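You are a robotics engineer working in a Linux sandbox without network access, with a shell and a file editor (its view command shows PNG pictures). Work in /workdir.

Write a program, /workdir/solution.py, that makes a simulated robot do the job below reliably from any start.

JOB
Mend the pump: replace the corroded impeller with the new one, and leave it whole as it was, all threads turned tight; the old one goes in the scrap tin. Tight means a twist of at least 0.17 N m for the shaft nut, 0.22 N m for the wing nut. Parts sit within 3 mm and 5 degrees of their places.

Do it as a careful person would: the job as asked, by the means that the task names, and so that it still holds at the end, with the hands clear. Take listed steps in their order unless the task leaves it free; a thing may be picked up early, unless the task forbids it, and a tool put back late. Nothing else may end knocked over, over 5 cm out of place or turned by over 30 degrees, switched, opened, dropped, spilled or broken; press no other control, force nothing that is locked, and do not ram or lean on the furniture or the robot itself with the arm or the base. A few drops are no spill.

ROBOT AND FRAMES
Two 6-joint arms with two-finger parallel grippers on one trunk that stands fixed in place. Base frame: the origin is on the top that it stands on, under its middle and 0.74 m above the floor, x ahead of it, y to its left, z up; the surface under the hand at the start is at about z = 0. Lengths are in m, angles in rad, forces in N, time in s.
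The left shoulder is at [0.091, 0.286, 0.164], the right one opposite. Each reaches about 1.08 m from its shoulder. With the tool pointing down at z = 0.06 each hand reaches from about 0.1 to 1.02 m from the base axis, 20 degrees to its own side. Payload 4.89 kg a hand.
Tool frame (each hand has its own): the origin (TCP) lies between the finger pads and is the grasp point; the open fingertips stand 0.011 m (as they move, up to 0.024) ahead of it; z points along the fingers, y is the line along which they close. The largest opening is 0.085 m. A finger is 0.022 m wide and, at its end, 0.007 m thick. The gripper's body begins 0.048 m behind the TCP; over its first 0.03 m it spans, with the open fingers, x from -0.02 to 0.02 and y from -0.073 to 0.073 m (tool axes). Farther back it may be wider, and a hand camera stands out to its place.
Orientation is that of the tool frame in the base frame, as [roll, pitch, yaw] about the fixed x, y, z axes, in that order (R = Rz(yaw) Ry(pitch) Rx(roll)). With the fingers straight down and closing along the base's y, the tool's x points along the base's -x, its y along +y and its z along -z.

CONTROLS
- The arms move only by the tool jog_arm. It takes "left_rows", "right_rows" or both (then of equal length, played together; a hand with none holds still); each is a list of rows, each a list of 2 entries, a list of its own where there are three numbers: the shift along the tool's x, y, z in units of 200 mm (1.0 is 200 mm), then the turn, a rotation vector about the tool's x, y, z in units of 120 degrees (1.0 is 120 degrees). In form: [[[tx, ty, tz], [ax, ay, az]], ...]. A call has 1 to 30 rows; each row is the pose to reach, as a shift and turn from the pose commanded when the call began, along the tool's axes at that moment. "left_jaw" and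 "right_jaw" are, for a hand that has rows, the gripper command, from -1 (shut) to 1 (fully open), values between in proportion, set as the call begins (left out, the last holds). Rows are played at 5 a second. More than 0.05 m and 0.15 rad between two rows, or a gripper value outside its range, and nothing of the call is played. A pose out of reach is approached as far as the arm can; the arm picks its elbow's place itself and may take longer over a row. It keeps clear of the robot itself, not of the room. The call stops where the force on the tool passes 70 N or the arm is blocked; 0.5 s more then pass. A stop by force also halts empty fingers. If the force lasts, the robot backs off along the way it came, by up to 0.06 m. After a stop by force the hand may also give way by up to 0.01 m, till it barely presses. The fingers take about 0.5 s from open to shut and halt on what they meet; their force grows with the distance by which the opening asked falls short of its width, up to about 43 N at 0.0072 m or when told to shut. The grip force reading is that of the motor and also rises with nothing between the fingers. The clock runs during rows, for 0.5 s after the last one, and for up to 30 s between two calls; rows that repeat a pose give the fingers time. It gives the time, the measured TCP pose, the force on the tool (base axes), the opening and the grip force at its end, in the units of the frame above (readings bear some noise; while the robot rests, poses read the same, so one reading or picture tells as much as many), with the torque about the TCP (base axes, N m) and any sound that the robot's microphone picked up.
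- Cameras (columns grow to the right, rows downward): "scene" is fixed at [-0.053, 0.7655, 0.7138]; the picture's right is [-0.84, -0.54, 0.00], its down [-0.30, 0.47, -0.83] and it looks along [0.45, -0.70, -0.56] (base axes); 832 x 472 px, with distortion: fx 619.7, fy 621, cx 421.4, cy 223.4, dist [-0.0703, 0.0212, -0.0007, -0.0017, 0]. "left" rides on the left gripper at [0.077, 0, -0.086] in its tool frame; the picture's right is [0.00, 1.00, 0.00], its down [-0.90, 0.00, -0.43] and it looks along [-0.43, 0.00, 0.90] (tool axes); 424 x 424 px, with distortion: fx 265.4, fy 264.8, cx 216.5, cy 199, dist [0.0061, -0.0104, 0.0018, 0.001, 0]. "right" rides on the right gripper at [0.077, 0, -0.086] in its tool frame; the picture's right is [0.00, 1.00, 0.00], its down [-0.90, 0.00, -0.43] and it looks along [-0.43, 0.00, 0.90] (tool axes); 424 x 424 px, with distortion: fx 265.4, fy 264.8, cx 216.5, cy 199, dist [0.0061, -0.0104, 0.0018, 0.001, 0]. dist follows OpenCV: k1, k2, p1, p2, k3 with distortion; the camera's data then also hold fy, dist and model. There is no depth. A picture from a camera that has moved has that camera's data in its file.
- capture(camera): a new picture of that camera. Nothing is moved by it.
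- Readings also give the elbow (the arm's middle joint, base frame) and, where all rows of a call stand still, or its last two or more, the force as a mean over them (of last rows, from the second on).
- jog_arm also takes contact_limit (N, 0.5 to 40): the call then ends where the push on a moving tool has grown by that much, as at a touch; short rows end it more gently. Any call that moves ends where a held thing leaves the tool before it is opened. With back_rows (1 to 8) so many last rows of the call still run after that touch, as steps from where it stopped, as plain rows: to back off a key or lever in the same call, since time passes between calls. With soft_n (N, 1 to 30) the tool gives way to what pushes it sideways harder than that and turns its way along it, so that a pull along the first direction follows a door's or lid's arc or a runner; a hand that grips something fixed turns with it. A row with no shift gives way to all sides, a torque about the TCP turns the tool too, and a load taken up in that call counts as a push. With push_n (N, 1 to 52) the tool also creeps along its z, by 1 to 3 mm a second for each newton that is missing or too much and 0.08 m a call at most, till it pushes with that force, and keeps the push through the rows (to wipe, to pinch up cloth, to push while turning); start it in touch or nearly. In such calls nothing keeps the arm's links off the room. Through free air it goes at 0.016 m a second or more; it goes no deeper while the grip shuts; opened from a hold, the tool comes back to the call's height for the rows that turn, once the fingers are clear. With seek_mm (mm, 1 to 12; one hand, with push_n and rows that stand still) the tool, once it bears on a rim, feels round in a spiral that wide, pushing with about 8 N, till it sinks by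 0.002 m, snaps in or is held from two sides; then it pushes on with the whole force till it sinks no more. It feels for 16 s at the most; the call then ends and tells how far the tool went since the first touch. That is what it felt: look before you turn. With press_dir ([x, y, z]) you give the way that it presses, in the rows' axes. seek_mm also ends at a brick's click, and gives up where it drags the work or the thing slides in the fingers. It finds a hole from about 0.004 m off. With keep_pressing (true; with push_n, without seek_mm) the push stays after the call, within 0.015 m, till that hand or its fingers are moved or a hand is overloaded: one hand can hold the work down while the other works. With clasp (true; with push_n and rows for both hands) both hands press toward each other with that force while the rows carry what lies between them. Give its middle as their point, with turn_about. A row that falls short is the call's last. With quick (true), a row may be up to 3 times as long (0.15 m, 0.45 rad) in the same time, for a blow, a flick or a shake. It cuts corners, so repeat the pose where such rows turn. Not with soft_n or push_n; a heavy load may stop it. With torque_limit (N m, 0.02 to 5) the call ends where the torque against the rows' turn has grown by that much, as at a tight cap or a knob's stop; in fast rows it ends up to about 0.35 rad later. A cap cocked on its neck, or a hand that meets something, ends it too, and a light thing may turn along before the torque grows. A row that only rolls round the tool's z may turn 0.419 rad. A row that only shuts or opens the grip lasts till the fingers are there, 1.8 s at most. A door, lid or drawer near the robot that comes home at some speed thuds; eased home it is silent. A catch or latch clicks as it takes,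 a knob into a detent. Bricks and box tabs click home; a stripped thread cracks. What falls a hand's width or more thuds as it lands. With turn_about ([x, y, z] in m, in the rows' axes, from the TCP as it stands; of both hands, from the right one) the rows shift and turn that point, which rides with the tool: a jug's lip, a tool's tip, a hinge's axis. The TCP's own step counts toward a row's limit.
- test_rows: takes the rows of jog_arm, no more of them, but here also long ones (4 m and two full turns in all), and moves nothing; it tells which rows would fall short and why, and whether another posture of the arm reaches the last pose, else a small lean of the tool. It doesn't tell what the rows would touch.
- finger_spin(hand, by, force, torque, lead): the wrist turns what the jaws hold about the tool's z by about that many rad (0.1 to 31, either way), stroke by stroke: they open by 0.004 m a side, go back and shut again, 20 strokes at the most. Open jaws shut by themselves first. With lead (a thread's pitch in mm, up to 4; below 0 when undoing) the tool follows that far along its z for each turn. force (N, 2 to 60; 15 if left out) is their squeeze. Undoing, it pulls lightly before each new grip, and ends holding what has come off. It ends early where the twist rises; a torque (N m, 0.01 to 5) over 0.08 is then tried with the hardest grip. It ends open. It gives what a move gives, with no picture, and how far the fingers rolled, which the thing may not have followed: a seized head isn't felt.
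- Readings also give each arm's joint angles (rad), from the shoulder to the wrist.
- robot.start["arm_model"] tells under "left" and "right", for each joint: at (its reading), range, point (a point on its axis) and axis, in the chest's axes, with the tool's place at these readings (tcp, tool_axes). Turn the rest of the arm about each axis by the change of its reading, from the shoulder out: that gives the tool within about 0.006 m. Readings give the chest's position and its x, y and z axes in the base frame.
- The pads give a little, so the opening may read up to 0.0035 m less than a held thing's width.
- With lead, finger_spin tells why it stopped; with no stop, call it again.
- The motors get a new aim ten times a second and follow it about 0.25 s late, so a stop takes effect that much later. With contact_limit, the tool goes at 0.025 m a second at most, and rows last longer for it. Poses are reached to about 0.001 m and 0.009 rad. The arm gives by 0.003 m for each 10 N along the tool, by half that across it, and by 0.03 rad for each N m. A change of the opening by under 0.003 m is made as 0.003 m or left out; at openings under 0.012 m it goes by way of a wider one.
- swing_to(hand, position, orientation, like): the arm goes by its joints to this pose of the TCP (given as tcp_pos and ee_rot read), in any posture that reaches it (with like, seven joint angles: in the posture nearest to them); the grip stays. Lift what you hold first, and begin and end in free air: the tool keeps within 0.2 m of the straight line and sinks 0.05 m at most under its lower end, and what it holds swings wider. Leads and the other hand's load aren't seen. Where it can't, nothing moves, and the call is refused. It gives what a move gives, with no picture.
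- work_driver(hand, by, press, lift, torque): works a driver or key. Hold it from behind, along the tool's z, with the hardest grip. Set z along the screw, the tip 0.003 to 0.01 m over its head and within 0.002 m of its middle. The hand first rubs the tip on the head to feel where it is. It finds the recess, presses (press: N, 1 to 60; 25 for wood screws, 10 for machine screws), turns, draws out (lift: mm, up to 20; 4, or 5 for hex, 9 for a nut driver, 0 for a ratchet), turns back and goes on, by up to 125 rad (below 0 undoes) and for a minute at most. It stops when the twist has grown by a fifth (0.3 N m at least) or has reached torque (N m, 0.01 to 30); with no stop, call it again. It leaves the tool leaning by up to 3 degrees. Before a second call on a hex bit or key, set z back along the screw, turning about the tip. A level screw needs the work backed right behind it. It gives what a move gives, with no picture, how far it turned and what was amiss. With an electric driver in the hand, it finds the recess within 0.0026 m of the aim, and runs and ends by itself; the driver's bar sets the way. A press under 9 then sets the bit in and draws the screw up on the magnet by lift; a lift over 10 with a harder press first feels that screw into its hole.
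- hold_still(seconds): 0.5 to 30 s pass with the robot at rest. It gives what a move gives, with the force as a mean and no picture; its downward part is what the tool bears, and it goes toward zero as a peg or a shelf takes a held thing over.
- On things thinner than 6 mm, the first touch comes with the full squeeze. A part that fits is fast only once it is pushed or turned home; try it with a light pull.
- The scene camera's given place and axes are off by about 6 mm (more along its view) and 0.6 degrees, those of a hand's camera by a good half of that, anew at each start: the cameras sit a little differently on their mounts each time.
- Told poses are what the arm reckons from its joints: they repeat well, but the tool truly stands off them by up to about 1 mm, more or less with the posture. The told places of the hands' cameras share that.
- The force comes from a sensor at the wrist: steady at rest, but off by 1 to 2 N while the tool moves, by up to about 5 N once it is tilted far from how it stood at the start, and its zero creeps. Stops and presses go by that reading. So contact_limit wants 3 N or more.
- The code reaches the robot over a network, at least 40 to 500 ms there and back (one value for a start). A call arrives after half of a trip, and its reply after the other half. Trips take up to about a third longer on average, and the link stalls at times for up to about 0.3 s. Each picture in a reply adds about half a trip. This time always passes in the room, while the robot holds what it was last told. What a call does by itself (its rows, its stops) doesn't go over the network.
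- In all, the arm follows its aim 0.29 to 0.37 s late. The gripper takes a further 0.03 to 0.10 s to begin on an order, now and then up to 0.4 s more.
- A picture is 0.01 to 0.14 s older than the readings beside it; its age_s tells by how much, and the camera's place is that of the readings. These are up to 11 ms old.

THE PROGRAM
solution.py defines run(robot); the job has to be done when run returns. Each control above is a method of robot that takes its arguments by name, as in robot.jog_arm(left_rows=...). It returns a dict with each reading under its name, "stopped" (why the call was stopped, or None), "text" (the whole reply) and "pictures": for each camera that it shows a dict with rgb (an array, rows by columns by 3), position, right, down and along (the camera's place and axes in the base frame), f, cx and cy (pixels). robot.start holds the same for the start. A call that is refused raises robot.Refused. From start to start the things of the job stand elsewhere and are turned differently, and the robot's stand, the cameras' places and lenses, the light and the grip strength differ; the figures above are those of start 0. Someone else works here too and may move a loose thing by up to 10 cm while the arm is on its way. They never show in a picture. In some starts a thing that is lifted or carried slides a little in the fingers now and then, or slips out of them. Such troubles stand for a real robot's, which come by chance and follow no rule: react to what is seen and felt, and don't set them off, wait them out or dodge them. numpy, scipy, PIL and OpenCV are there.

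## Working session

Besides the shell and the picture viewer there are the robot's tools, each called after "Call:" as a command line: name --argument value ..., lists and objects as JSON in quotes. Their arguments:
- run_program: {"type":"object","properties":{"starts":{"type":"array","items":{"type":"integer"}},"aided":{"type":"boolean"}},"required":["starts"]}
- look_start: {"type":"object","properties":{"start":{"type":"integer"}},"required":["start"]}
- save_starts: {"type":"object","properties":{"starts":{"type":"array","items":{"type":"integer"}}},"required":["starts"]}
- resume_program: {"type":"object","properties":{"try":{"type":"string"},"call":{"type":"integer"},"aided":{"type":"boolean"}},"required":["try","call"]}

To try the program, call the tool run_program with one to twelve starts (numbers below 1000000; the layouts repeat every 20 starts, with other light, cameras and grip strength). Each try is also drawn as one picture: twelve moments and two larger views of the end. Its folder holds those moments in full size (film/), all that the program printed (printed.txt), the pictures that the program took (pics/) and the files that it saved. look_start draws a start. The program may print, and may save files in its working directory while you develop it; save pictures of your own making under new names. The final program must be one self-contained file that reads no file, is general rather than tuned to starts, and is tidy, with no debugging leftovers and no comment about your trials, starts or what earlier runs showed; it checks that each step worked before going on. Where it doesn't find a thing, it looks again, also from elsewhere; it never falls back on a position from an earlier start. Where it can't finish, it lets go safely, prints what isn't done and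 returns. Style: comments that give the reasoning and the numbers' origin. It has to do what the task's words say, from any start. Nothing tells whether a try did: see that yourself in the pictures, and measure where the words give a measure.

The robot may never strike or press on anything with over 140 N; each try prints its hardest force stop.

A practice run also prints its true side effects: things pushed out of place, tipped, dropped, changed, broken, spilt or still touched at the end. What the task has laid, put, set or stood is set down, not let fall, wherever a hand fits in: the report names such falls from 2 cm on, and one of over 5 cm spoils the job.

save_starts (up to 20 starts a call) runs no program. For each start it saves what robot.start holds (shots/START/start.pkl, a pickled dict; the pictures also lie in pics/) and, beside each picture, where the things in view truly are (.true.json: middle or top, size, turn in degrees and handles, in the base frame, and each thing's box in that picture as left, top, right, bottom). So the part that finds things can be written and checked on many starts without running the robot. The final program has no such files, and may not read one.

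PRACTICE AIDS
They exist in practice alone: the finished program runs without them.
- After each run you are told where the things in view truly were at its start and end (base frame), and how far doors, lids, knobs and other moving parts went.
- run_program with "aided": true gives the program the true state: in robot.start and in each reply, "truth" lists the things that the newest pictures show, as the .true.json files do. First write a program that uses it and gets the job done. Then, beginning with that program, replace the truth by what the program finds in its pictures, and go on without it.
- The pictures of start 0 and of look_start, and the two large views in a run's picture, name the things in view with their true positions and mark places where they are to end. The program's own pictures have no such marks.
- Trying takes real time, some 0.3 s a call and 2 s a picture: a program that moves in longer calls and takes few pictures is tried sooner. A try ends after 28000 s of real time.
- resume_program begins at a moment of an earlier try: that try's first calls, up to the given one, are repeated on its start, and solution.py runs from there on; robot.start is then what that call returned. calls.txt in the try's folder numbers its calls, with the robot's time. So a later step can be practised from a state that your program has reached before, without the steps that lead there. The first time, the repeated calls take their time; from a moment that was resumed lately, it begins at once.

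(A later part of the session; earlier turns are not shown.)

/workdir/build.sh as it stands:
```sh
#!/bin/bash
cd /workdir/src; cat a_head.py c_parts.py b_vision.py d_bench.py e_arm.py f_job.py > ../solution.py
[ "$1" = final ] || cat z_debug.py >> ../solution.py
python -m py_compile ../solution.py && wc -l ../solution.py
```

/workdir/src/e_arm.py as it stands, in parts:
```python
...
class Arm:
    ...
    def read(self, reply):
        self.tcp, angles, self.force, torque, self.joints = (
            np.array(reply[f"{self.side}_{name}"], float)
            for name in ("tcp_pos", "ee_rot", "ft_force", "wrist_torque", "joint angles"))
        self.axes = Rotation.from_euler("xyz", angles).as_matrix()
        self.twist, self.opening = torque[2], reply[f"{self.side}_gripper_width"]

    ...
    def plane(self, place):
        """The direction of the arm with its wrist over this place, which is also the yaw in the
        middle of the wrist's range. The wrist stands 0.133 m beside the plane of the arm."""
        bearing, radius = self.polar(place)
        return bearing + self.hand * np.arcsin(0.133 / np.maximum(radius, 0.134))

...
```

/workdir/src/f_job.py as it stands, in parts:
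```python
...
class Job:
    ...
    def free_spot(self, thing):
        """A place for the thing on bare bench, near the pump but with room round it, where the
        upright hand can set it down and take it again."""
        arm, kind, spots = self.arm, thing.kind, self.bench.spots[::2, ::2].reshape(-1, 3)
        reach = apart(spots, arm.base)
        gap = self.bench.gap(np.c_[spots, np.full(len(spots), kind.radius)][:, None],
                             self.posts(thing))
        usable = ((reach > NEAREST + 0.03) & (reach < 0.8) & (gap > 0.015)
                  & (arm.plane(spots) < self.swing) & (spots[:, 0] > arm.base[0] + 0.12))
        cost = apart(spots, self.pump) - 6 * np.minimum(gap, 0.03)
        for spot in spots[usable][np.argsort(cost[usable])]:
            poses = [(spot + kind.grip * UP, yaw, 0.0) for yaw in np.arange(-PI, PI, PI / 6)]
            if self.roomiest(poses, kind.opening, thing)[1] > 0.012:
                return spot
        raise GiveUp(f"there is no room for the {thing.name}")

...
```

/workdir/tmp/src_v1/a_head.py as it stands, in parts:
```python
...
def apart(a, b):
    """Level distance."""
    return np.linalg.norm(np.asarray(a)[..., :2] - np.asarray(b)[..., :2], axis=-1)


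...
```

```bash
            # The wrist must have the range to turn the thing back as it sat.
            yaws = [yaw for yaw in thing.yaw + step * np.arange(-3 * PI // step, 3 * PI // step)
                    if abs(self.mating_turn(thing, yaw)) < ROLL - 0.3]
            poses = [(self.grip_place(thing, yaw, lean), yaw, lean)
                     for yaw in yaws for lean in (0.0, 0.3, -0.3, 0.6, -0.6)]
            pose, _ = self.roomiest(poses, kind.opening, thing)
            if pose is None:
                raise GiveUp(f"the {thing.name} is out of reach")
            place, yaw, lean = pose
            self.travel(place + HOVER * UP, yaw, lean, kind.opening)
            was, was_yaw = thing.place, thing.yaw
            if not self.see(thing, [self.look()]):
                self.find(thing)
            elif apart(was, thing.place) < 0.006 and abs(thing.yaw - was_yaw) < 0.1:
                self.grasp(thing, yaw + thing.yaw - was_yaw, lean)
                self.note_hold(thing)
                arm.rise(HOVER, step=0.015)
                return
        raise Setback(f"the {thing.name} does not stay in its place")

    def set_down(self, place, floor):
        """Lowers the held thing till it rests, and lets go. The last 12 mm are slow, since it may
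        have slid that far down the fingers."""
        arm, thing = self.arm, self.held
        if not arm.move(place + 0.012 * UP, step=0.005, contact_limit=4):
            arm.move(place - 0.008 * UP, step=0.0015, contact_limit=3)
        if not -0.006 < arm.tcp[2] - place[2] < 0.012:
            raise Setback(f"the {thing.name} found no level place to rest")
        self.let_go()
        thing.place = at_height(thing.place, floor)
        if not self.see(thing, [self.look()]):
            self.find(thing)

    def lay_down(self):
        """Sets the held thing down on the bench; a place where that fails is not tried again."""
        thing = self.held
        spot = self.free_spot(thing) if thing.berth is None else thing.berth
        thing.berth = None
        try:
            place, yaw, lean = self.pose_to_leave(spot)
            self.travel(place + HOVER * UP, yaw, lean)
            self.set_down(place, 0.0)
        except Setback:
            self.fixtures.append((*spot[:2], 0.0, thing.kind.radius))
            raise

    def scrap(self, thing):
        """Sets the held impeller down in the middle of the tin, wherever that is by now."""
        tin = self.tin
        for _ in range(TRIES):
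            was = tin.place
            place, yaw, lean = self.pose_to_leave(was + TIN_FLOOR * UP, tin)
            self.travel(place + 2 * HOVER * UP, yaw, lean)
            if not self.see(tin, [self.look()], 0.13):
                self.find(tin)
            elif apart(was, tin.place) < 0.01:
                place = place + tin.place - was
                self.arm.glide(place + HOVER * UP)
                self.set_down(place, TIN_FLOOR)
                self.arm.rise(HOVER)
                if self.see(tin, [self.look()]) and apart(thing.place, tin.place) < 0.025:
                    return
                break
        raise Setback(f"the {thing.name} does not lie in the tin")

    # ---- at the pump

    def hover_at_pump(self, thing, yaw):
        """Goes over a part on the pump, and sees how it is turned."""
        self.travel(self.grip_place(thing) + HOVER * UP, yaw, opening=thing.kind.opening)
        if not self.see(thing, [self.look()], 0.005):
            raise Setback(f"the {thing.name} is not to be seen on the pump")

    def mating_turn(self, thing, yaw):
        """For a hand that has the thing at this yaw: how far from the middle of its range the
        wrist rolls to turn the thing as it sat."""
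        turn = yaw + thing.seat_yaw - thing.yaw - self.arm.plane(thing.seat)
        return wrap(turn, thing.kind.fits)

    def stroke_ends(self, nut):
        """The yaws between which a nut is turned, about the middle of the wrist's range."""
        plane, stroke = self.arm.plane(nut.seat), THREADS[nut.kind].stroke
        return plane - stroke / 2, plane + stroke / 2

    def pulled_free(self, height):
        """With the hand aiming PULL over this height: has the nut come along? Its thread, if it
        is on it, holds the hand back."""
        return self.arm.tcp[2] > height + 0.6 * PULL and self.arm.force[2] > -3

    def unscrew(self, nut):
        """Turns a nut off its thread, and ends holding it clear of it."""
        arm, kind, thread = self.arm, nut.kind, THREADS[nut.kind]
        low, high = self.stroke_ends(nut)
        self.hover_at_pump(nut, low)
        nut.place = at_height(nut.seat, nut.place[2])
        self.grasp(nut, low + wrap(nut.yaw - low, PI) if kind.period else low)
        for _ in range(round(2 * thread.start / thread.lead)):
            risen = nut.place[2] - kind.seat + thread.pitch * (high - arm.yaw) / (2 * PI)
            nut.place, nut.yaw = nut.seat + min(risen, thread.start) * UP, high
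            place, near_end = self.grip_place(nut), risen > thread.start / 2
            arm.stroke(place + near_end * PULL * UP, high, 0.0)
            if near_end and self.pulled_free(place[2]):
                self.held, self.hold = nut, (arm.axes.T @ rot_z(high), kind.grip * UP)
                if not arm.move(place + 0.012 * UP, step=0.002, contact_limit=5):
                    arm.glide(place + (HOVER - thread.start) * UP, step=0.01)
                    return
                self.held = None
            arm.stroke(place, low, kind.opening)
            arm.settle()
        raise Setback(f"the {nut.name} does not come off")

    def lift_out(self, thing):
        """Lifts a loose part straight out of the pump."""
        yaw = self.arm.plane(thing.seat)
        self.hover_at_pump(thing, yaw)
        if thing.kind is IMPELLER:  # its square bore shows how the shaft stands
            thing.seat_yaw = thing.yaw
        self.grasp(thing, yaw)
        self.note_hold(thing)
        self.arm.rise(thing.kind.entry + 0.008, step=0.004, contact_limit=15)

    def insert(self, thing, rest=0.0, yaw=None):
        """Lowers the held part over its studs or shaft till its foot is rest over the seat. Unless
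        a yaw is given, it goes in turned as it was."""
        arm, kind = self.arm, thing.kind

        def pose(along, across, turns):
            self.follow_hold()
            mating = arm.plane(thing.seat) + self.mating_turn(thing, yaw_of(arm.axes))
            turned = (mating if yaw is None else yaw) + turns * kind.play
            offset = np.array([along, across, 0]) / 1000 - self.hold[1]
            return thing.seat + hand_axes(turned) @ offset, turned

        place, turned = pose(0, 0, 0)
        self.travel(place + (kind.entry + 0.025) * UP, turned)
        self.check_hold()
        for nudge in NUDGES:
            if nudge[2] and not kind.play:
                continue
            place, turned = pose(*nudge)
            over = place + (kind.entry + 0.004) * UP
            arm.glide(over, turned, step=0.01)
            arm.move(place + (rest - 0.005) * UP, step=0.0015, contact_limit=4)
            if arm.tcp[2] < place[2] + rest + 0.002:
                return
            arm.glide(over, step=0.005)
        raise Setback(f"the {thing.name} does not go in")

    def start_nut(self, nut):
        """Gets the held nut onto its thread, by one stroke under a light push."""
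        arm, thread = self.arm, THREADS[nut.kind]
        low, high = self.stroke_ends(nut)
        self.insert(nut, thread.start, high)
        rest = arm.tcp
        for _ in range(3):
            arm.move(rest - (thread.lead + 0.0012) * UP, low, turn=0.2, quick=True)
            height = arm.tcp[2]
            arm.move(at_height(rest, height + PULL + 0.001), step=0.001)
            if not self.pulled_free(height + 0.001):
                nut.place, nut.yaw = nut.seat + (thread.start - thread.lead) * UP, low
                self.held = None
                arm.move(at_height(rest, height), wait=1, opening=nut.kind.opening)
                return
            arm.move(rest + 0.004 * UP, high, turn=0.3, quick=True)
            arm.move(rest, step=0.002)
        raise Setback(f"the {nut.name} does not take its thread")

    def run_down(self, nut):
        """Turns a started nut till it meets its seat. A fast stroke would stop too late there."""
        arm, kind, thread = self.arm, nut.kind, THREADS[nut.kind]
        low, high = self.stroke_ends(nut)
        for _ in range(round(1.5 * thread.start / thread.lead)):
            arm.stroke(nut.place + thread.grip * UP, high, kind.opening)
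            arm.settle()
            nut.place = nut.seat + max(nut.place[2] - kind.seat - thread.lead, 0.0) * UP
            near_seat = nut.place[2] - kind.seat < 0.0006
            met = arm.stroke(nut.place + thread.grip * UP, low, 0.0, 0.14 if near_seat else 0.43,
                             torque_limit=0.15 if near_seat else 0.25)
            nut.yaw = arm.yaw
            if near_seat and (met or arm.twist > 0.15):
                nut.place = nut.seat
                arm.grip(kind.opening)
                arm.glide(self.grip_place(nut) + HOVER * UP, step=0.015)
                return
        raise Setback(f"the {nut.name} does not reach its seat")

    def tighten(self, nut):
        """Turns a seated nut on in small steps, feeling the twist at rest. A reading is off by up
        to 0.1 N m, so it aims at twice the twist asked, or else at all that the grip can give:
        the wings then prise the fingers apart, and the round shaft nut slips in them."""
        arm, kind, thread = self.arm, nut.kind, THREADS[nut.kind]
        first = arm.plane(nut.seat) + ROLL - 0.2
        self.hover_at_pump(nut, first - (first - nut.yaw) % PI)
        nut.place = nut.seat
        arm.glide(yaw=first - (first - nut.yaw) % PI if kind.period else arm.yaw)
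        arm.glide(nut.seat + thread.grip * UP, step=0.005, contact_limit=6)
        arm.grip(0.0)
        shut, twists = arm.opening, [0.0, 0.0]
        while arm.yaw > first - 2 * ROLL + 0.3 and arm.opening < shut + 0.001:
            arm.move(yaw=arm.yaw - 0.07)
            twists.append(arm.twist)
            if np.mean(twists[-2:]) > 2 * thread.tight or max(twists[:-14] + [0]) > thread.tight:
                break
        nut.yaw = arm.yaw
        arm.grip(kind.opening)
        arm.glide(self.grip_place(nut) + HOVER * UP, step=0.015)
        if np.mean(sorted(twists)[-3:]) < 1.2 * thread.tight:
            raise Setback(f"the {nut.name} does not get tight")
        self.confirm(nut)

    def confirm(self, thing):
        """Checks that a part that was let go sits where it belongs, within the job's 3 mm."""
        thing.place = thing.seat
        if not self.see(thing, [self.look()], 0.005) or apart(thing.place, thing.seat) > 0.003:
            raise Setback(f"the {thing.name} does not sit right")

    # ---- the steps; each can begin from wherever a setback has left its thing

    def take(self, thing):
        if not thing.on_pump:
            self.pick_up(thing)
        elif thing.kind in THREADS:
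            self.unscrew(thing)
        else:
            self.lift_out(thing)

    def take_off(self, thing):
        if thing.on_pump:
            self.take(thing)
            self.lay_down()

    def throw_out(self, thing):
        self.take(thing)
        self.scrap(thing)

    def put_on(self, thing):
        self.take(thing)
        if self.arm.lean:  # taken with a leaning hand: stand it where it can be taken upright
            self.lay_down()
            self.pick_up(thing)
        if thing.kind in THREADS:
            self.start_nut(thing)
            self.run_down(thing)
        else:
            self.insert(thing)
            self.let_go()
        self.confirm(thing)

    def recover(self, thing):
        """Gets the hand empty and clear after a setback, and finds what it has lost."""
        arm = self.arm
        if self.held and arm.opening > thing.kind.width / 2:
            arm.rise(HOVER, step=0.005, contact_limit=15)
            self.lay_down()
            return
        lost = self.held
        if lost:
            self.follow_hold()
            self.held = None
        arm.grip(max(thing.kind.opening, arm.opening))
        arm.rise(HOVER, step=0.015)
        if lost:
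            self.find(thing)

    def persist(self, step, thing):
        trouble = None
        for _ in range(TRIES):
            try:
                if trouble:
                    self.recover(thing)
                return step(thing)
            except Setback as setback:
                trouble = setback
        raise GiveUp(trouble)

    def prepare(self):
        """Moves the right arm out of the way, finds the things and keeps places on the bench for
        the parts, the largest first. Returns the parts in the order in which they come off, the
        corroded impeller and the new one."""
        other = Arm(self.robot, "right")
        other.glide(at_height(other.aim, 0.5))
        aside = other.base + 0.42 * heading(-2.18) + 0.5 * UP
        other.glide(aside, other.plane(aside), step=0.09, turn=0.3, quick=True)
        self.tin, new = self.take_stock()

        def seated(name, kind, place):
            seat = at_height(place, kind.seat)
            return Thing(name, kind, seat, self.pump_yaw, seat, self.pump_yaw)

        studs = [self.pump + STUD_CIRCLE * heading(self.pump_yaw + third) for third in THIRDS]
        parts = [seated(f"wing nut {k + 1}", WING_NUT, stud) for k, stud in enumerate(studs)]
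        parts += [seated(kind.name, kind, self.pump) for kind in (COVER, DIFFUSER, SHAFT_NUT)]
        old = seated("corroded impeller", IMPELLER, self.pump)
        self.things = parts + [old, new, self.tin]
        # The studs' ends, and the right arm with the berth that the robot gives it.
        self.fixtures = [(*self.pump[:2], 0.175, 0.08), (*other.base[:2], 1.0, 0.15)]
        self.swing = self.widest_swing(studs)
        for part in sorted(parts, key=lambda part: -part.kind.radius):
            part.berth = self.free_spot(part)
        return parts, old, new

    def mend(self):
        parts, old, new = self.prepare()
        *wing_nuts, cover, diffuser, shaft_nut = parts
        # All three wing nuts are run down before any is tightened, so that the cover stays level.
        steps = ([(self.take_off, part) for part in parts]
                 + [(self.throw_out, old), (self.put_on, new), (self.put_on, shaft_nut),
                    (self.tighten, shaft_nut), (self.put_on, diffuser), (self.put_on, cover)]
                 + [(step, nut) for step in (self.put_on, self.tighten) for nut in wing_nuts])
        self.to_do = [f"{step.__name__.replace('_', ' ')} the {thing.name}" for step, thing in steps]
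        for step, thing in steps:
            new.seat, new.seat_yaw = old.seat, old.seat_yaw
            self.persist(step, thing)
            self.to_do.pop(0)

    def stand_back(self):
        """Leaves the hand empty and well over the pump."""
        for _ in range(TRIES):
            try:
                if self.held:
                    self.recover(self.held)
                self.arm.grip(max(self.arm.opening, WING_NUT.opening))
                self.arm.glide(at_height(self.arm.aim, max(self.arm.aim[2], 0.36)))
                return
            except (GiveUp, Setback, self.robot.Refused) as trouble:
                print("While standing back:", trouble)


def run(robot):
    job = Job(robot)
    try:
        job.mend()
        print("The pump is mended.")
    except (GiveUp, Setback, robot.Refused) as trouble:
        print(f"Stopped: {trouble}. Not done: {'; '.join(job.to_do)}.")
    job.stand_back()
EOF
python - <<'EOF'
p='/workdir/src/z_debug.py'; s=open(p).read()
s=s.replace("""                st = {k: v for k, v in {**job.arm.readings, **rep}.items() if k.startswith('left')}
                pickle.dump({'pic': pic, 'truth': rep.get('truth'), 'state': st,""","""                st = {k: getattr(job.arm, k) for k in ('tcp', 'axes', 'opening', 'eye', 'eye_axes')}
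                pickle.dump({'pic': pic, 'truth': rep.get('truth'), 'arm': st,""")
s=s.replace("pickle.dump(('start', {k: v for k, v in s.start.items() if k != 'pictures'}), _rec)","pickle.dump(('start', {**s.start, 'pictures': {c: {k: v for k, v in p.items() if k != 'rgb'} for c, p in s.start['pictures'].items()}}), _rec)")
s=s.replace("quiet = name in ('see', 'check_hold', 'free_spot')","quiet = name in ('see', 'free_spot', 'pulled_free', 'travel')")
s=s.replace("before = a[0].place.copy() if name == 'see' else self.hold if name == 'check_hold' else None","before = a[0].place.copy() if name == 'see' else None")
a=s.index("        elif name == 'check_hold':"); b=s.index("        elif name == 'measure_pump'")
s=s[:a]+s[b:]
s=s.replace("('free_spot', 'tighten', 'comes_free')","('free_spot', 'pulled_free')")
s=s.replace("'poses_to_hold', 'stroke_ends', 'note_hold')","'stroke_ends', 'note_hold', 'follow_hold', 'mating_turn', 'clear_height', 'pose_to_leave', 'widest_swing', 'take')")
s=s.replace("    setattr(Job, name, g)","    g.__name__ = name; setattr(Job, name, g)")
s=s.replace("def _p(*a): print('  ' * _S['depth'] + ","def _p(*a): print(")
s=s.replace("'left joints', 'stopped'","'left joints', 'stops so', 'stopped'")
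open(p,'w').write(s)
p='/workdir/dev/h.py'; s=open(p).read()
a=s.index("CAL = "); b=s.index("def overlay")
s=s[:a]+'''from types import SimpleNamespace
def load(f, mount=None):
    d = pickle.load(open('/workdir/runs/' + f + '.pkl', 'rb')); pic = d['pic']
    if pic['rgb'].ndim < 3: pic['rgb'] = cv2.imdecode(pic['rgb'], 1)
    if mount is None: mount = d.get('mount', np.zeros(7))
    v = View(pic, arm_of(d), mount); v.truth = d.get('truth'); v.name = f; v.d = d
    return v
def arm_of(d):
    if 'arm' in d: return SimpleNamespace(**d['arm'])
    st, pic = d['state'], d['pic']; tcp = np.array(st['left_tcp_pos']); R = Rotation.from_euler('xyz', st['left_ee_rot']).as_matrix()
    return SimpleNamespace(tcp=tcp, axes=R, opening=st['left_gripper_width'], eye=(pic['position'] - tcp) @ R, eye_axes=R.T @ np.transpose([pic[k] for k in ('right', 'down', 'along')]))
'''+s[b:]
open(p,'w').write(s)
p='/workdir/dev/mock.py'; s=open(p).read()
s=s.replace("""        if 'contact_limit' in kw and 'lower' in fn and""","""        if 'contact_limit' in kw and 'set_down' in fn and""")
a=s.index("        if 'comes_free' in fn:"); b=s.index("        if 'tighten' in fn")
s=s[:a]+"        if kw.get('torque_limit') == 0.15: stop = 'asked'\n"+s[b:]
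a=s.index("def look(self):"); b=s.index("_see = Job.see")
s=s[:a]+'''from types import SimpleNamespace
def look(self):
    m.capture('left'); d = m.shown; st = d['state']
    return View(d['pic'], SimpleNamespace(tcp=np.array(st['left_tcp_pos']), axes=Rotation.from_euler('xyz', st['left_ee_rot']).as_matrix(), opening=st['left_gripper_width'], eye=self.arm.eye, eye_axes=self.arm.eye_axes), self.mount)
Job.look = look
def pf(self, h):
    m.pulls += 1; return sys._getframe(1).f_code.co_name == 'unscrew' and m.pulls % 5 == 0
Job.pulled_free = pf
'''+s[b:]
a=s.index("_ch = Job.check_hold"); b=s.index("_fs = Job.free_spot")
s=s[:a]+s[b:]
s=s.replace("    _see(self, Thing('', thing.kind, thing.place), views[:1], min(half, 0.06)); return True","    return True")
s=s.replace("job.mend(); print(","job.mend(); job.stand_back(); print(job.pump, ")
open(p,'w').write(s)
EOF
./build.sh; for s in 20 22 25 27 29 30 31 32 34 36 38 39; do python dev/mock.py $s 2>&1 | tail -4 | tr '\n' ';' | tr -s ' '; echo; done
```

```text
1272 ../solution.py
 room scrap tin [ 0.28 -0.195 0.043] -0.48 0.0 0.059; room new impeller [ 0.264 -0.03 0.039] 0.87 0.0 0.043;[0.29047179 0.14975242 0. ] 20 time 1041 calls 414 pics 72;
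 room scrap tin [ 0.226 -0.068 0.043] 0.25 0.0 0.046; room new impeller [0.203 0.096 0.039] 0.33 0.0 0.015;[0.33976824 0.10032121 0. ] 22 time 1036 calls 414 pics 72;
 room new impeller [0.209 0.25 0.041] -0.17 -0.3 -0.012; room new impeller [0.56 0.25 0.039] 0.52 0.0 0.036; room new impeller [0.56 0.25 0.039] 0.61 0.0 0.041;[0.23998572 0.09980779 0. ] 25 time 1070 calls 430 pics 75;
 room scrap tin [ 0.228 -0.143 0.043] -0.48 0.0 0.075; room new impeller [0.339 0.016 0.039] 1.47 0.0 0.002;[0.28935572 0.14967853 0. ] 27 time 1045 calls 415 pics 72;
 room scrap tin [ 0.331 -0.192 0.043] -0.42 0.0 0.059; room new impeller [0.497 0.148 0.039] -2.84 0.0 0.030;[0.33970805 0.15101841 0. ] 29 time 1039 calls 415 pics 72;
 room scrap tin [ 0.212 -0.011 0.043] 1.01 0.0 0.042; room new impeller [0.358 0.048 0.039] 1.73 0.0 0.002;[0.24007652 0.15002732 0. ] 30 time 1045 calls 415 pics 72;
 File "/workdir/dev/mock.py", line 64, in fs; r = _fs(self, thing); SP.append((thing, r)); return r; File "<string>", line 790, in free_spot;GiveUp: there is no room for the shaft nut;
 room scrap tin [ 0.179 -0.195 0.043] -0.92 0.0 0.035; room new impeller [ 0.145 -0.009 0.039] 0.93 0.0 0.025;[0.18975769 0.15004989 0. ] 32 time 1044 calls 416 pics 72;
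 room scrap tin [ 0.294 -0.165 0.043] -0.53 0.0 0.050; room new impeller [0.396 0.25 0.039] -1.35 0.0 0.033;[0.34002684 0.10002261 0. ] 34 time 1029 calls 415 pics 72;
 room scrap tin [ 0.285 -0.191 0.043] -0.48 0.0 0.013; room new impeller [ 0.309 -0.056 0.039] -0.74 0.0 0.016;[0.2902713 0.15053795 0. ] 36 time 1049 calls 417 pics 72;
 room scrap tin [ 0.28 -0.194 0.043] -0.48 0.0 0.036; room new impeller [0.112 0.091 0.039] -1.68 0.0 0.037;[0.28980817 0.15022249 0. ] 38 time 1047 calls 416 pics 72;
 File "/workdir/dev/mock.py", line 64, in fs; r = _fs(self, thing); SP.append((thing, r)); return r; File "<string>", line 790, in free_spot;GiveUp: there is no room for the wing nut 2;
```

```bash
cd /workdir && python - <<'EOF'
p='/workdir/src/f_job.py'; s=open(p).read()
s=s.replace("""                  & (arm.plane(spots) < self.swing) & (spots[:, 0] > arm.base[0] + 0.12))
        cost = apart(spots, self.pump) - 6 * np.minimum(gap, 0.03)
""","""                  & (arm.plane(spots) < self.swing) & (spots[:, 0] > 0))
        cramped = spots[:, 0] < arm.base[0] + 0.12  # between the arms' bases
        cost = apart(spots, self.pump) - 6 * np.minimum(gap, 0.03) + 0.3 * cramped
""")
open(p,'w').write(s)
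EOF
./build.sh; python dev/maps.py
```

```text
1273 ../solution.py
39 there is no room for the wing nut 3
```

View /workdir/tmp/m1.png

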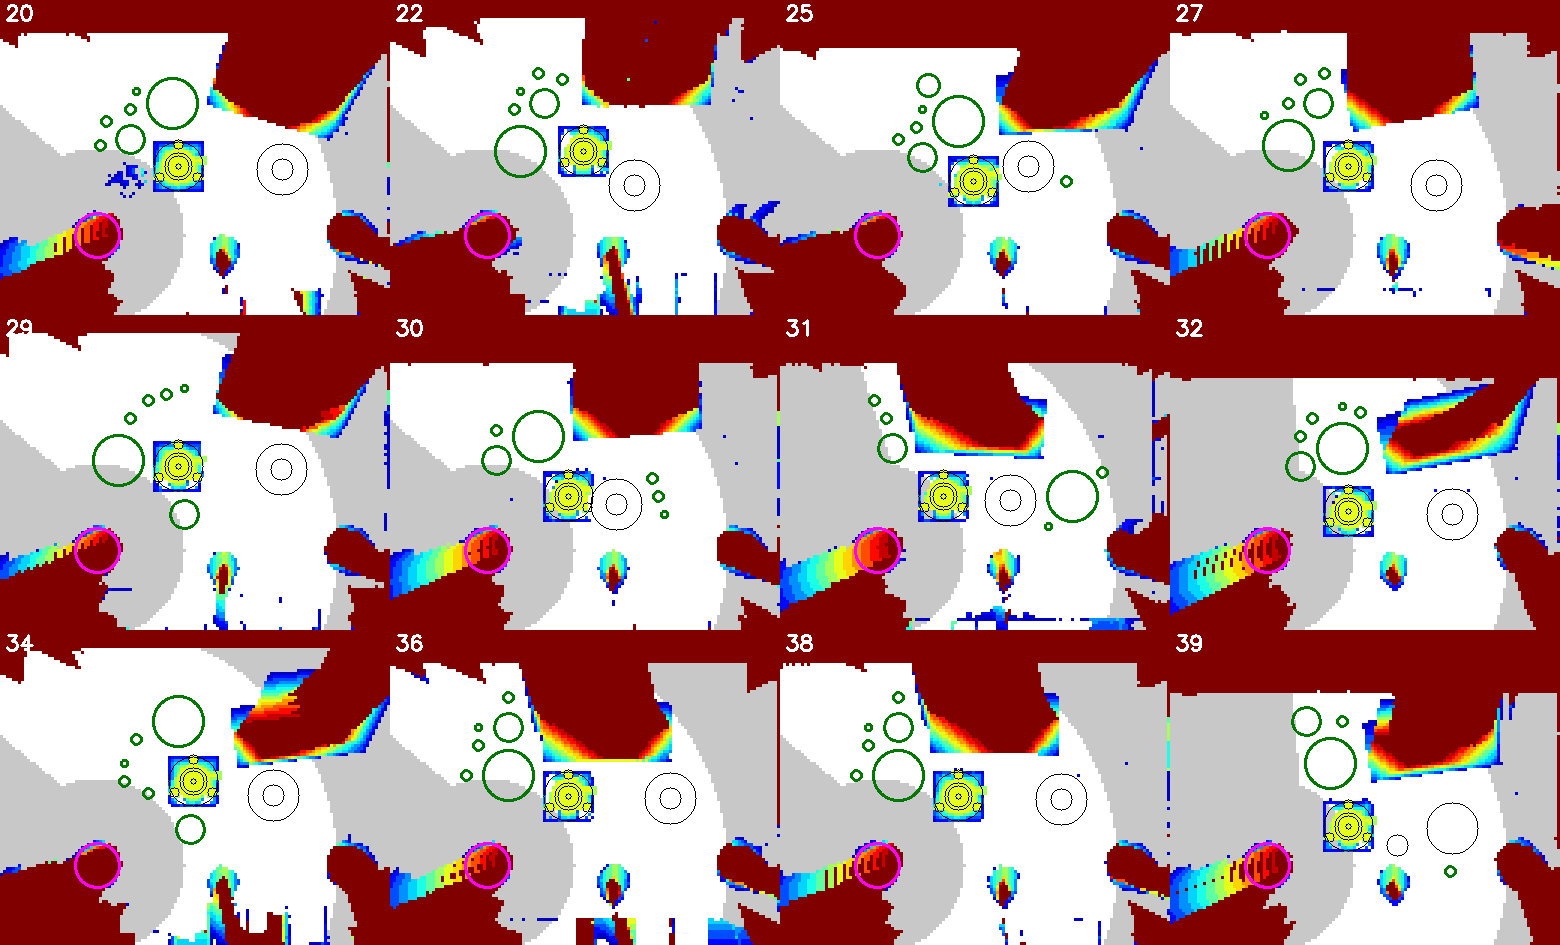

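```bash
cd /workdir && wc -l src/*.py && cat build.sh && cat src/a_head.py src/c_parts.py
```

```text
   73 src/a_head.py
  156 src/b_vision.py
  151 src/c_parts.py
   59 src/d_bench.py
  112 src/e_arm.py
  627 src/f_job.py
   95 src/z_debug.py
 1273 total
#!/bin/bash
cd /workdir/src; cat a_head.py c_parts.py b_vision.py d_bench.py e_arm.py f_job.py > ../solution.py
[ "$1" = final ] || cat z_debug.py >> ../solution.py
python -m py_compile ../solution.py && wc -l ../solution.py
"""Mends the pump with the left arm: wing nuts, cover, diffuser plate and shaft nut come off,
the corroded impeller goes in the scrap tin, the new one goes in, and all is put back tight.

Things are found by matching their edges in the hand camera's pictures; every seat, thread
and twist is checked by feel. Lengths are in m, angles in rad, forces in N.
"""
from dataclasses import dataclass

import cv2
import numpy as np
from scipy.ndimage import distance_transform_edt, map_coordinates
from scipy.spatial.transform import Rotation

PI = np.pi
UP = np.array([0.0, 0.0, 1.0])
FULLY_OPEN = 0.085


class GiveUp(Exception):
    """The job cannot be carried on."""


class Setback(Exception):
    """A step went wrong, and is worth another go."""


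# ---------------------------------------------------------------------------------- geometry

def rot(vector):
    return Rotation.from_rotvec(vector).as_matrix()


def rot_z(angle):
    return rot(angle * UP)


def hand_axes(yaw, lean=0.0):
    """The tool's axes with the fingers down. The camera is on the side opposite heading(yaw);
    a lean swings the fingertips towards that heading."""
    return rot_z(yaw) @ rot([0.0, -lean, 0.0]) @ np.diag([-1.0, 1.0, -1.0])


def heading(angle):
    return np.array([np.cos(angle), np.sin(angle), 0.0])


def yaw_of(axes):
    return np.arctan2(-axes[0, 1], axes[1, 1])


def wrap(angle, period=2 * PI):
    return (angle + period / 2) % period - period / 2


def at_height(point, z):
    return np.array([point[0], point[1], z])


def apart(a, b):
    """Level distance."""
    return np.linalg.norm(np.asarray(a)[..., :2] - np.asarray(b)[..., :2], axis=-1)


def unit(vectors):
    return vectors / np.linalg.norm(vectors, axis=-1, keepdims=True)


def fingertip(opening):
    """How far the fingertips stand ahead of the TCP: they swing on links of 57.5 mm,
    from 11 mm when open to 24 mm when shut."""
    return np.sqrt(0.0575 ** 2 - (opening / 2 - 0.0055) ** 2) - 0.033


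# ------------------------------------------------------------------------------------- parts

def ring(radius, z, count, faces=(90, 0), outline=False):
    """Samples of a round edge; a row is point, tangent, the normals of the two faces that meet
    there (given as elevations in degrees) and whether it only shows as an outline."""
    out = np.array([heading(a) for a in np.arange(count) * 2 * PI / count])
    normals = [out * np.cos(e) + UP * np.sin(e) for e in np.radians(faces)]
    return np.hstack([out * radius + z * UP, np.cross(UP, out), *normals,
                      np.full((count, 1), outline)])


def line(start, end, count, faces=(UP, UP)):
    """Samples of a straight edge, in rows as those of ring."""
    start, end = np.array(start), np.array(end)
    points = start + (end - start) * (np.arange(count)[:, None] + 0.5) / count
    return np.hstack([points, np.tile([*unit(end - start), *faces[0], *faces[1], 0], (count, 1))])


def shifted(edges, offset):
    return edges + np.r_[offset, np.zeros(10)]


def spun(edges, angles):
    """Copies of the edges, turned about z."""
    return np.vstack([np.hstack([(edges[:, :12].reshape(-1, 3) @ rot_z(a).T).reshape(-1, 12),
                                 edges[:, 12:]]) for a in angles])


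def blade(profile, half):
    """The edges of a plate that is 2 * half thick along y and has this (x, z) profile."""
    edges = []
    for (x0, z0), (x1, z1) in zip(profile, profile[1:]):
        face = unit(np.array([z0 - z1, 0, x1 - x0]))
        count = round(np.hypot(x1 - x0, z1 - z0) / 0.0015)
        edges += [line((x0, y, z0), (x1, y, z1), count, (face, (0, np.sign(y), 0)))
                  for y in (-half, half)]
        edges.append(line((x1, -half / 2, z1), (x1, half / 2, z1), 2, (face, face)))
    return np.vstack(edges)


THIRDS = (0.0, 2 * PI / 3, -2 * PI / 3)
QUARTERS = (0.0, PI / 2, PI, -PI / 2)
STUD_CIRCLE = 0.074
NO_EDGES = np.zeros((0, 13))


@dataclass(eq=False)
class Kind:
    """A kind of thing, as measured in close pictures and by touch; heights are over its foot."""
    name: str
    outline: np.ndarray  # level edges, by which it is searched for
    marks: np.ndarray    # further edges, which tell how it is turned
    period: float        # the turn after which it looks the same; 0 if it is round
    radius: float
    height: float
    grip: float = 0.0    # height of the TCP that holds it
    width: float = 0.0   # what the fingers close on
    opening: float = 0.0  # opening that clears it but not yet its neighbours
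    seat: float = 0.0    # height of its foot in the pump
    entry: float = 0.0   # how far over the seat its foot meets the studs or the shaft
    fits: float = PI     # the turn after which it sits in the pump as it did
    play: float = 0.0    # how far it can turn on its studs or shaft

    @property
    def edges(self):
        return np.vstack([self.outline, self.marks])


@dataclass(eq=False)
class Thread:
    """How a nut is run along its thread."""
    pitch: float
    stroke: float  # the turn of one stroke
    grip: float    # height of the TCP that turns it tight
    start: float   # how far over the seat its foot rests before the thread takes
    tight: float   # the twist that the job asks for, N m

    @property
    def lead(self):
        """How far one stroke takes the nut."""
        return self.pitch * self.stroke / (2 * PI)


WING_NUT = Kind(
    "wing nut",
    np.vstack([ring(0.0088, 0.009, 24), ring(0.0042, 0.009, 14, (90, 180))]),
    spun(blade([(0.0067, 0.010), (0.0108, 0.022), (0.0153, 0.022), (0.018, 0.0183),
                (0.018, 0.0123)], 0.002), (0, PI)),
    period=PI, radius=0.018, height=0.022, grip=0.0255, width=0.018, opening=0.046,
    seat=0.163, entry=0.012)
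COVER = Kind(
    "cover",
    np.vstack([ring(0.0118, 0.052, 36, (90, 180)), ring(0.017, 0.052, 30),
               ring(0.056, 0.007, 60, (70, 0), True)]),
    spun(shifted(np.vstack([ring(0.00435, 0.0078, 16, (90, 180)),
                            ring(0.0105, 0.0078, 24)[np.r_[0:7, 18:24]]]),
                 (STUD_CIRCLE, 0, 0)), THIRDS),
    period=2 * PI / 3, radius=0.085, height=0.052, grip=0.058, width=0.034, opening=0.06,
    seat=0.155, entry=0.020, fits=2 * PI, play=0.008)
DIFFUSER = Kind(
    "diffuser plate",
    np.vstack([ring(0.047, 0.0057, 60, (80, 0), True), ring(0.047, 0.0, 60, (-90, 0), True),
               ring(0.0211, 0.0267, 30), ring(0.01585, 0.0267, 30, (90, 180))]),
    NO_EDGES,
    period=0.0, radius=0.047, height=0.027, grip=0.033, width=0.042, opening=0.062,
    seat=0.1485, entry=0.025, fits=2 * PI)
SHAFT_NUT = Kind(  # its sides mirror the bench; only the dome's shoulder shows
    "shaft nut",
    np.vstack([ring(0.01225, 0.0108, 36, (30, 0)), ring(0.0115, 0.0124, 36, (30, 50), True)]),
    NO_EDGES,
    period=0.0, radius=0.0125, height=0.016, grip=0.0265, width=0.0245, opening=0.038,
    seat=0.157, entry=0.010)
IMPELLER = Kind(
    "impeller",
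    np.vstack([ring(0.0379, 0.003, 60, (80, 0)), ring(0.0129, 0.0255, 30)]),
    spun(line((0.0048, -0.0034, 0.0255), (0.0048, 0.0034, 0.0255), 6), QUARTERS),
    period=PI / 2, radius=0.038, height=0.026, grip=0.039, width=0.026, opening=0.042,
    seat=0.131, entry=0.036, fits=PI / 2, play=0.06)
TIN = Kind(
    "scrap tin",
    spun(np.vstack([line((x, -0.05, 0.031), (x, 0.05, 0.031), 12) for x in (0.0615, 0.0653)]),
         QUARTERS),
    NO_EDGES,
    period=PI / 2, radius=0.087, height=0.031)
TIN_FLOOR = 0.004

# A wing nut is carried by its hub, which keeps it upright, but driven by the faces of its wings.
THREADS = {WING_NUT: Thread(pitch=0.00125, stroke=PI, grip=0.0375, start=0.0078, tight=0.22),
           SHAFT_NUT: Thread(pitch=0.001, stroke=4.5, grip=0.0265, start=0.0064, tight=0.17)}

# The closed pump shows its cover and, round it, the nuts' hubs and the studs' ends.
STUDS = spun(shifted(np.vstack([ring(0.0088, 0.0168, 24), ring(0.00285, 0.0198, 12)]),
                     (STUD_CIRCLE, 0, 0)), THIRDS)


@dataclass(eq=False)
class Thing:
    """One thing of the job: where its foot is now, and where it sits in the pump."""
    name: str
    kind: Kind
    place: np.ndarray
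    yaw: float = 0.0
    seat: np.ndarray = None
    seat_yaw: float = 0.0
    berth: np.ndarray = None  # the place on the bench that is kept free for it

    @property
    def on_pump(self):
        return self.place[2] > 0.1
```

```bash
cd /workdir && cat src/e_arm.py
```

```text
# ------------------------------------------------------------------------------------ motion

class Arm:
    """Drives one arm to poses given in the base frame. A pose of the hand is a place, a yaw and
    a lean about the line along which the fingers close."""

    def __init__(self, robot, side):
        self.robot, self.side = robot, side
        self.hand = 1 if side == "left" else -1  # the arms are mirror images
        self.base = at_height(robot.start["arm_model"][side]["point"][0], 0.0)
        self.read(robot.start)
        self.take_measured_pose()
        # The camera is kept in the tool frame, so that eye and hand share one reckoning.
        camera = robot.start["pictures"][side]
        self.eye = (camera["position"] - self.tcp) @ self.axes
        self.eye_axes = self.axes.T @ np.transpose([camera[k] for k in ("right", "down", "along")])

    def read(self, reply):
        self.tcp, angles, self.force, torque, self.joints = (
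            np.array(reply[f"{self.side}_{name}"], float)
            for name in ("tcp_pos", "ee_rot", "ft_force", "wrist_torque", "joint angles"))
        self.axes = Rotation.from_euler("xyz", angles).as_matrix()
        self.twist, self.opening = torque[2], reply[f"{self.side}_gripper_width"]

    def take_measured_pose(self):
        """Rows count from the commanded pose (origin), which a stop sets to the measured one. The
        wrist's joint tells which full turn the yaw is in."""
        self.aim, self.origin, self.origin_axes, self.settled = self.tcp, self.tcp, self.axes, 0
        rough = self.hand * (self.joints[6] - self.joints[0])
        self.yaw = rough + wrap(yaw_of(self.axes) - rough)
        self.lean = round(np.arcsin(self.axes[:, 2] @ heading(self.yaw)), 1)

    def settle(self):
        """After a stop under load, the origin is known to a millimetre or two only. Readings in
        free air show where it is; their running mean averages out the joints' sticking."""
        self.settled += 1
        self.origin = self.origin + (self.tcp - self.origin) / self.settled
        turn = Rotation.from_matrix(self.axes @ self.origin_axes.T).as_rotvec()
        self.origin_axes = rot(turn / self.settled) @ self.origin_axes

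    def polar(self, place):
        offset = place - self.base
        return np.arctan2(offset[..., 1], offset[..., 0]), apart(place, self.base)

    def plane(self, place):
        """The direction of the arm with its wrist over this place, which is also the yaw in the
        middle of the wrist's range. The wrist stands 0.133 m beside the plane of the arm."""
        bearing, radius = self.polar(place)
        return bearing + self.hand * np.arcsin(0.133 / np.maximum(radius, 0.134))

    def path(self, place, yaw, lean, step=0.04, turn=0.14):
        """Poses from the last one on, swinging round the arm's base so as never to pass close to
        it. The default step and turn stay just under what a row may do."""
        start = np.array([*self.polar(self.aim), self.aim[2], self.yaw, self.lean])
        change = np.array([*self.polar(place), place[2], yaw, lean]) - start
        length = np.linalg.norm(change[:3] * [start[1] + max(change[1], 0), 1, 1])
        count = int(max(length / step, np.hypot(*change[3:]) / turn)) + 1
        bearing, radius, z, yaws, leans = (start + np.outer(np.arange(count) + 1, change / count)).T
        places = self.base + np.c_[radius * np.cos(bearing), radius * np.sin(bearing), z]
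        return list(zip(places, yaws, leans))

    def rows(self, poses):
        rows, turn = [], np.zeros(3)
        for place, yaw, lean in poses:
            short = Rotation.from_matrix(self.origin_axes.T @ hand_axes(yaw, lean)).as_rotvec()
            long = short - 2 * PI * unit(short + 1e-12)  # the same turn, past half a circle
            turn = min(short, long, key=lambda vector: np.linalg.norm(vector - turn))
            shift = (place - self.origin) @ self.origin_axes
            rows.append([(shift / 0.2).tolist(), (turn / np.radians(120)).tolist()])
        return {f"{self.side}_rows": rows}

    def play(self, poses, opening=None, **options):
        """Goes through the poses, five a second; returns why it stopped short, or None."""
        if opening is not None:
            options[f"{self.side}_jaw"] = 2 * opening / FULLY_OPEN - 1
        for first in range(0, len(poses), 30):
            batch = poses[first:first + 30]
            reply = self.robot.jog_arm(**self.rows(batch), **options)
            self.read(reply)
            if reply["stopped"] or "out of reach" in reply["text"]:
                self.take_measured_pose()
                return reply["stopped"] or "a pose is out of reach"
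            self.aim, self.yaw, self.lean = batch[-1]
            self.origin, self.origin_axes = self.aim, hand_axes(self.yaw, self.lean)
        return None

    def move(self, place=None, yaw=None, lean=None, step=0.04, turn=0.14, wait=0, **options):
        """Moves the hand, after wait rows for the fingers; what is left out stays as it is.
        Returns whether a contact or torque limit ended the move."""
        now = (self.aim, self.yaw, self.lean)
        goal = [old if new is None else new for old, new in zip(now, (place, yaw, lean))]
        poses = self.path(*goal, step, turn)
        stop = self.play([now] * wait + poses + poses[-1:], **options)
        if stop and "asked" not in stop:  # only the limits that were asked for are no mishap
            raise Setback(stop)
        return bool(stop)

    def glide(self, *pose, **options):
        """A move that ends in free air."""
        if self.move(*pose, **options):
            raise Setback("the hand met something on its way")
        self.settle()

    def rise(self, height, **options):
        self.glide(self.aim + height * UP, **options)

    def grip(self, opening):
        self.move(wait=1, opening=opening)

    def stroke(self, place, yaw, opening, turn=0.43, **options):
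        """Sets the fingers, then rolls the hand; by default as fast as the wrist may."""
        return self.move(place, yaw, turn=turn, wait=2, opening=opening, quick=True, **options)
```

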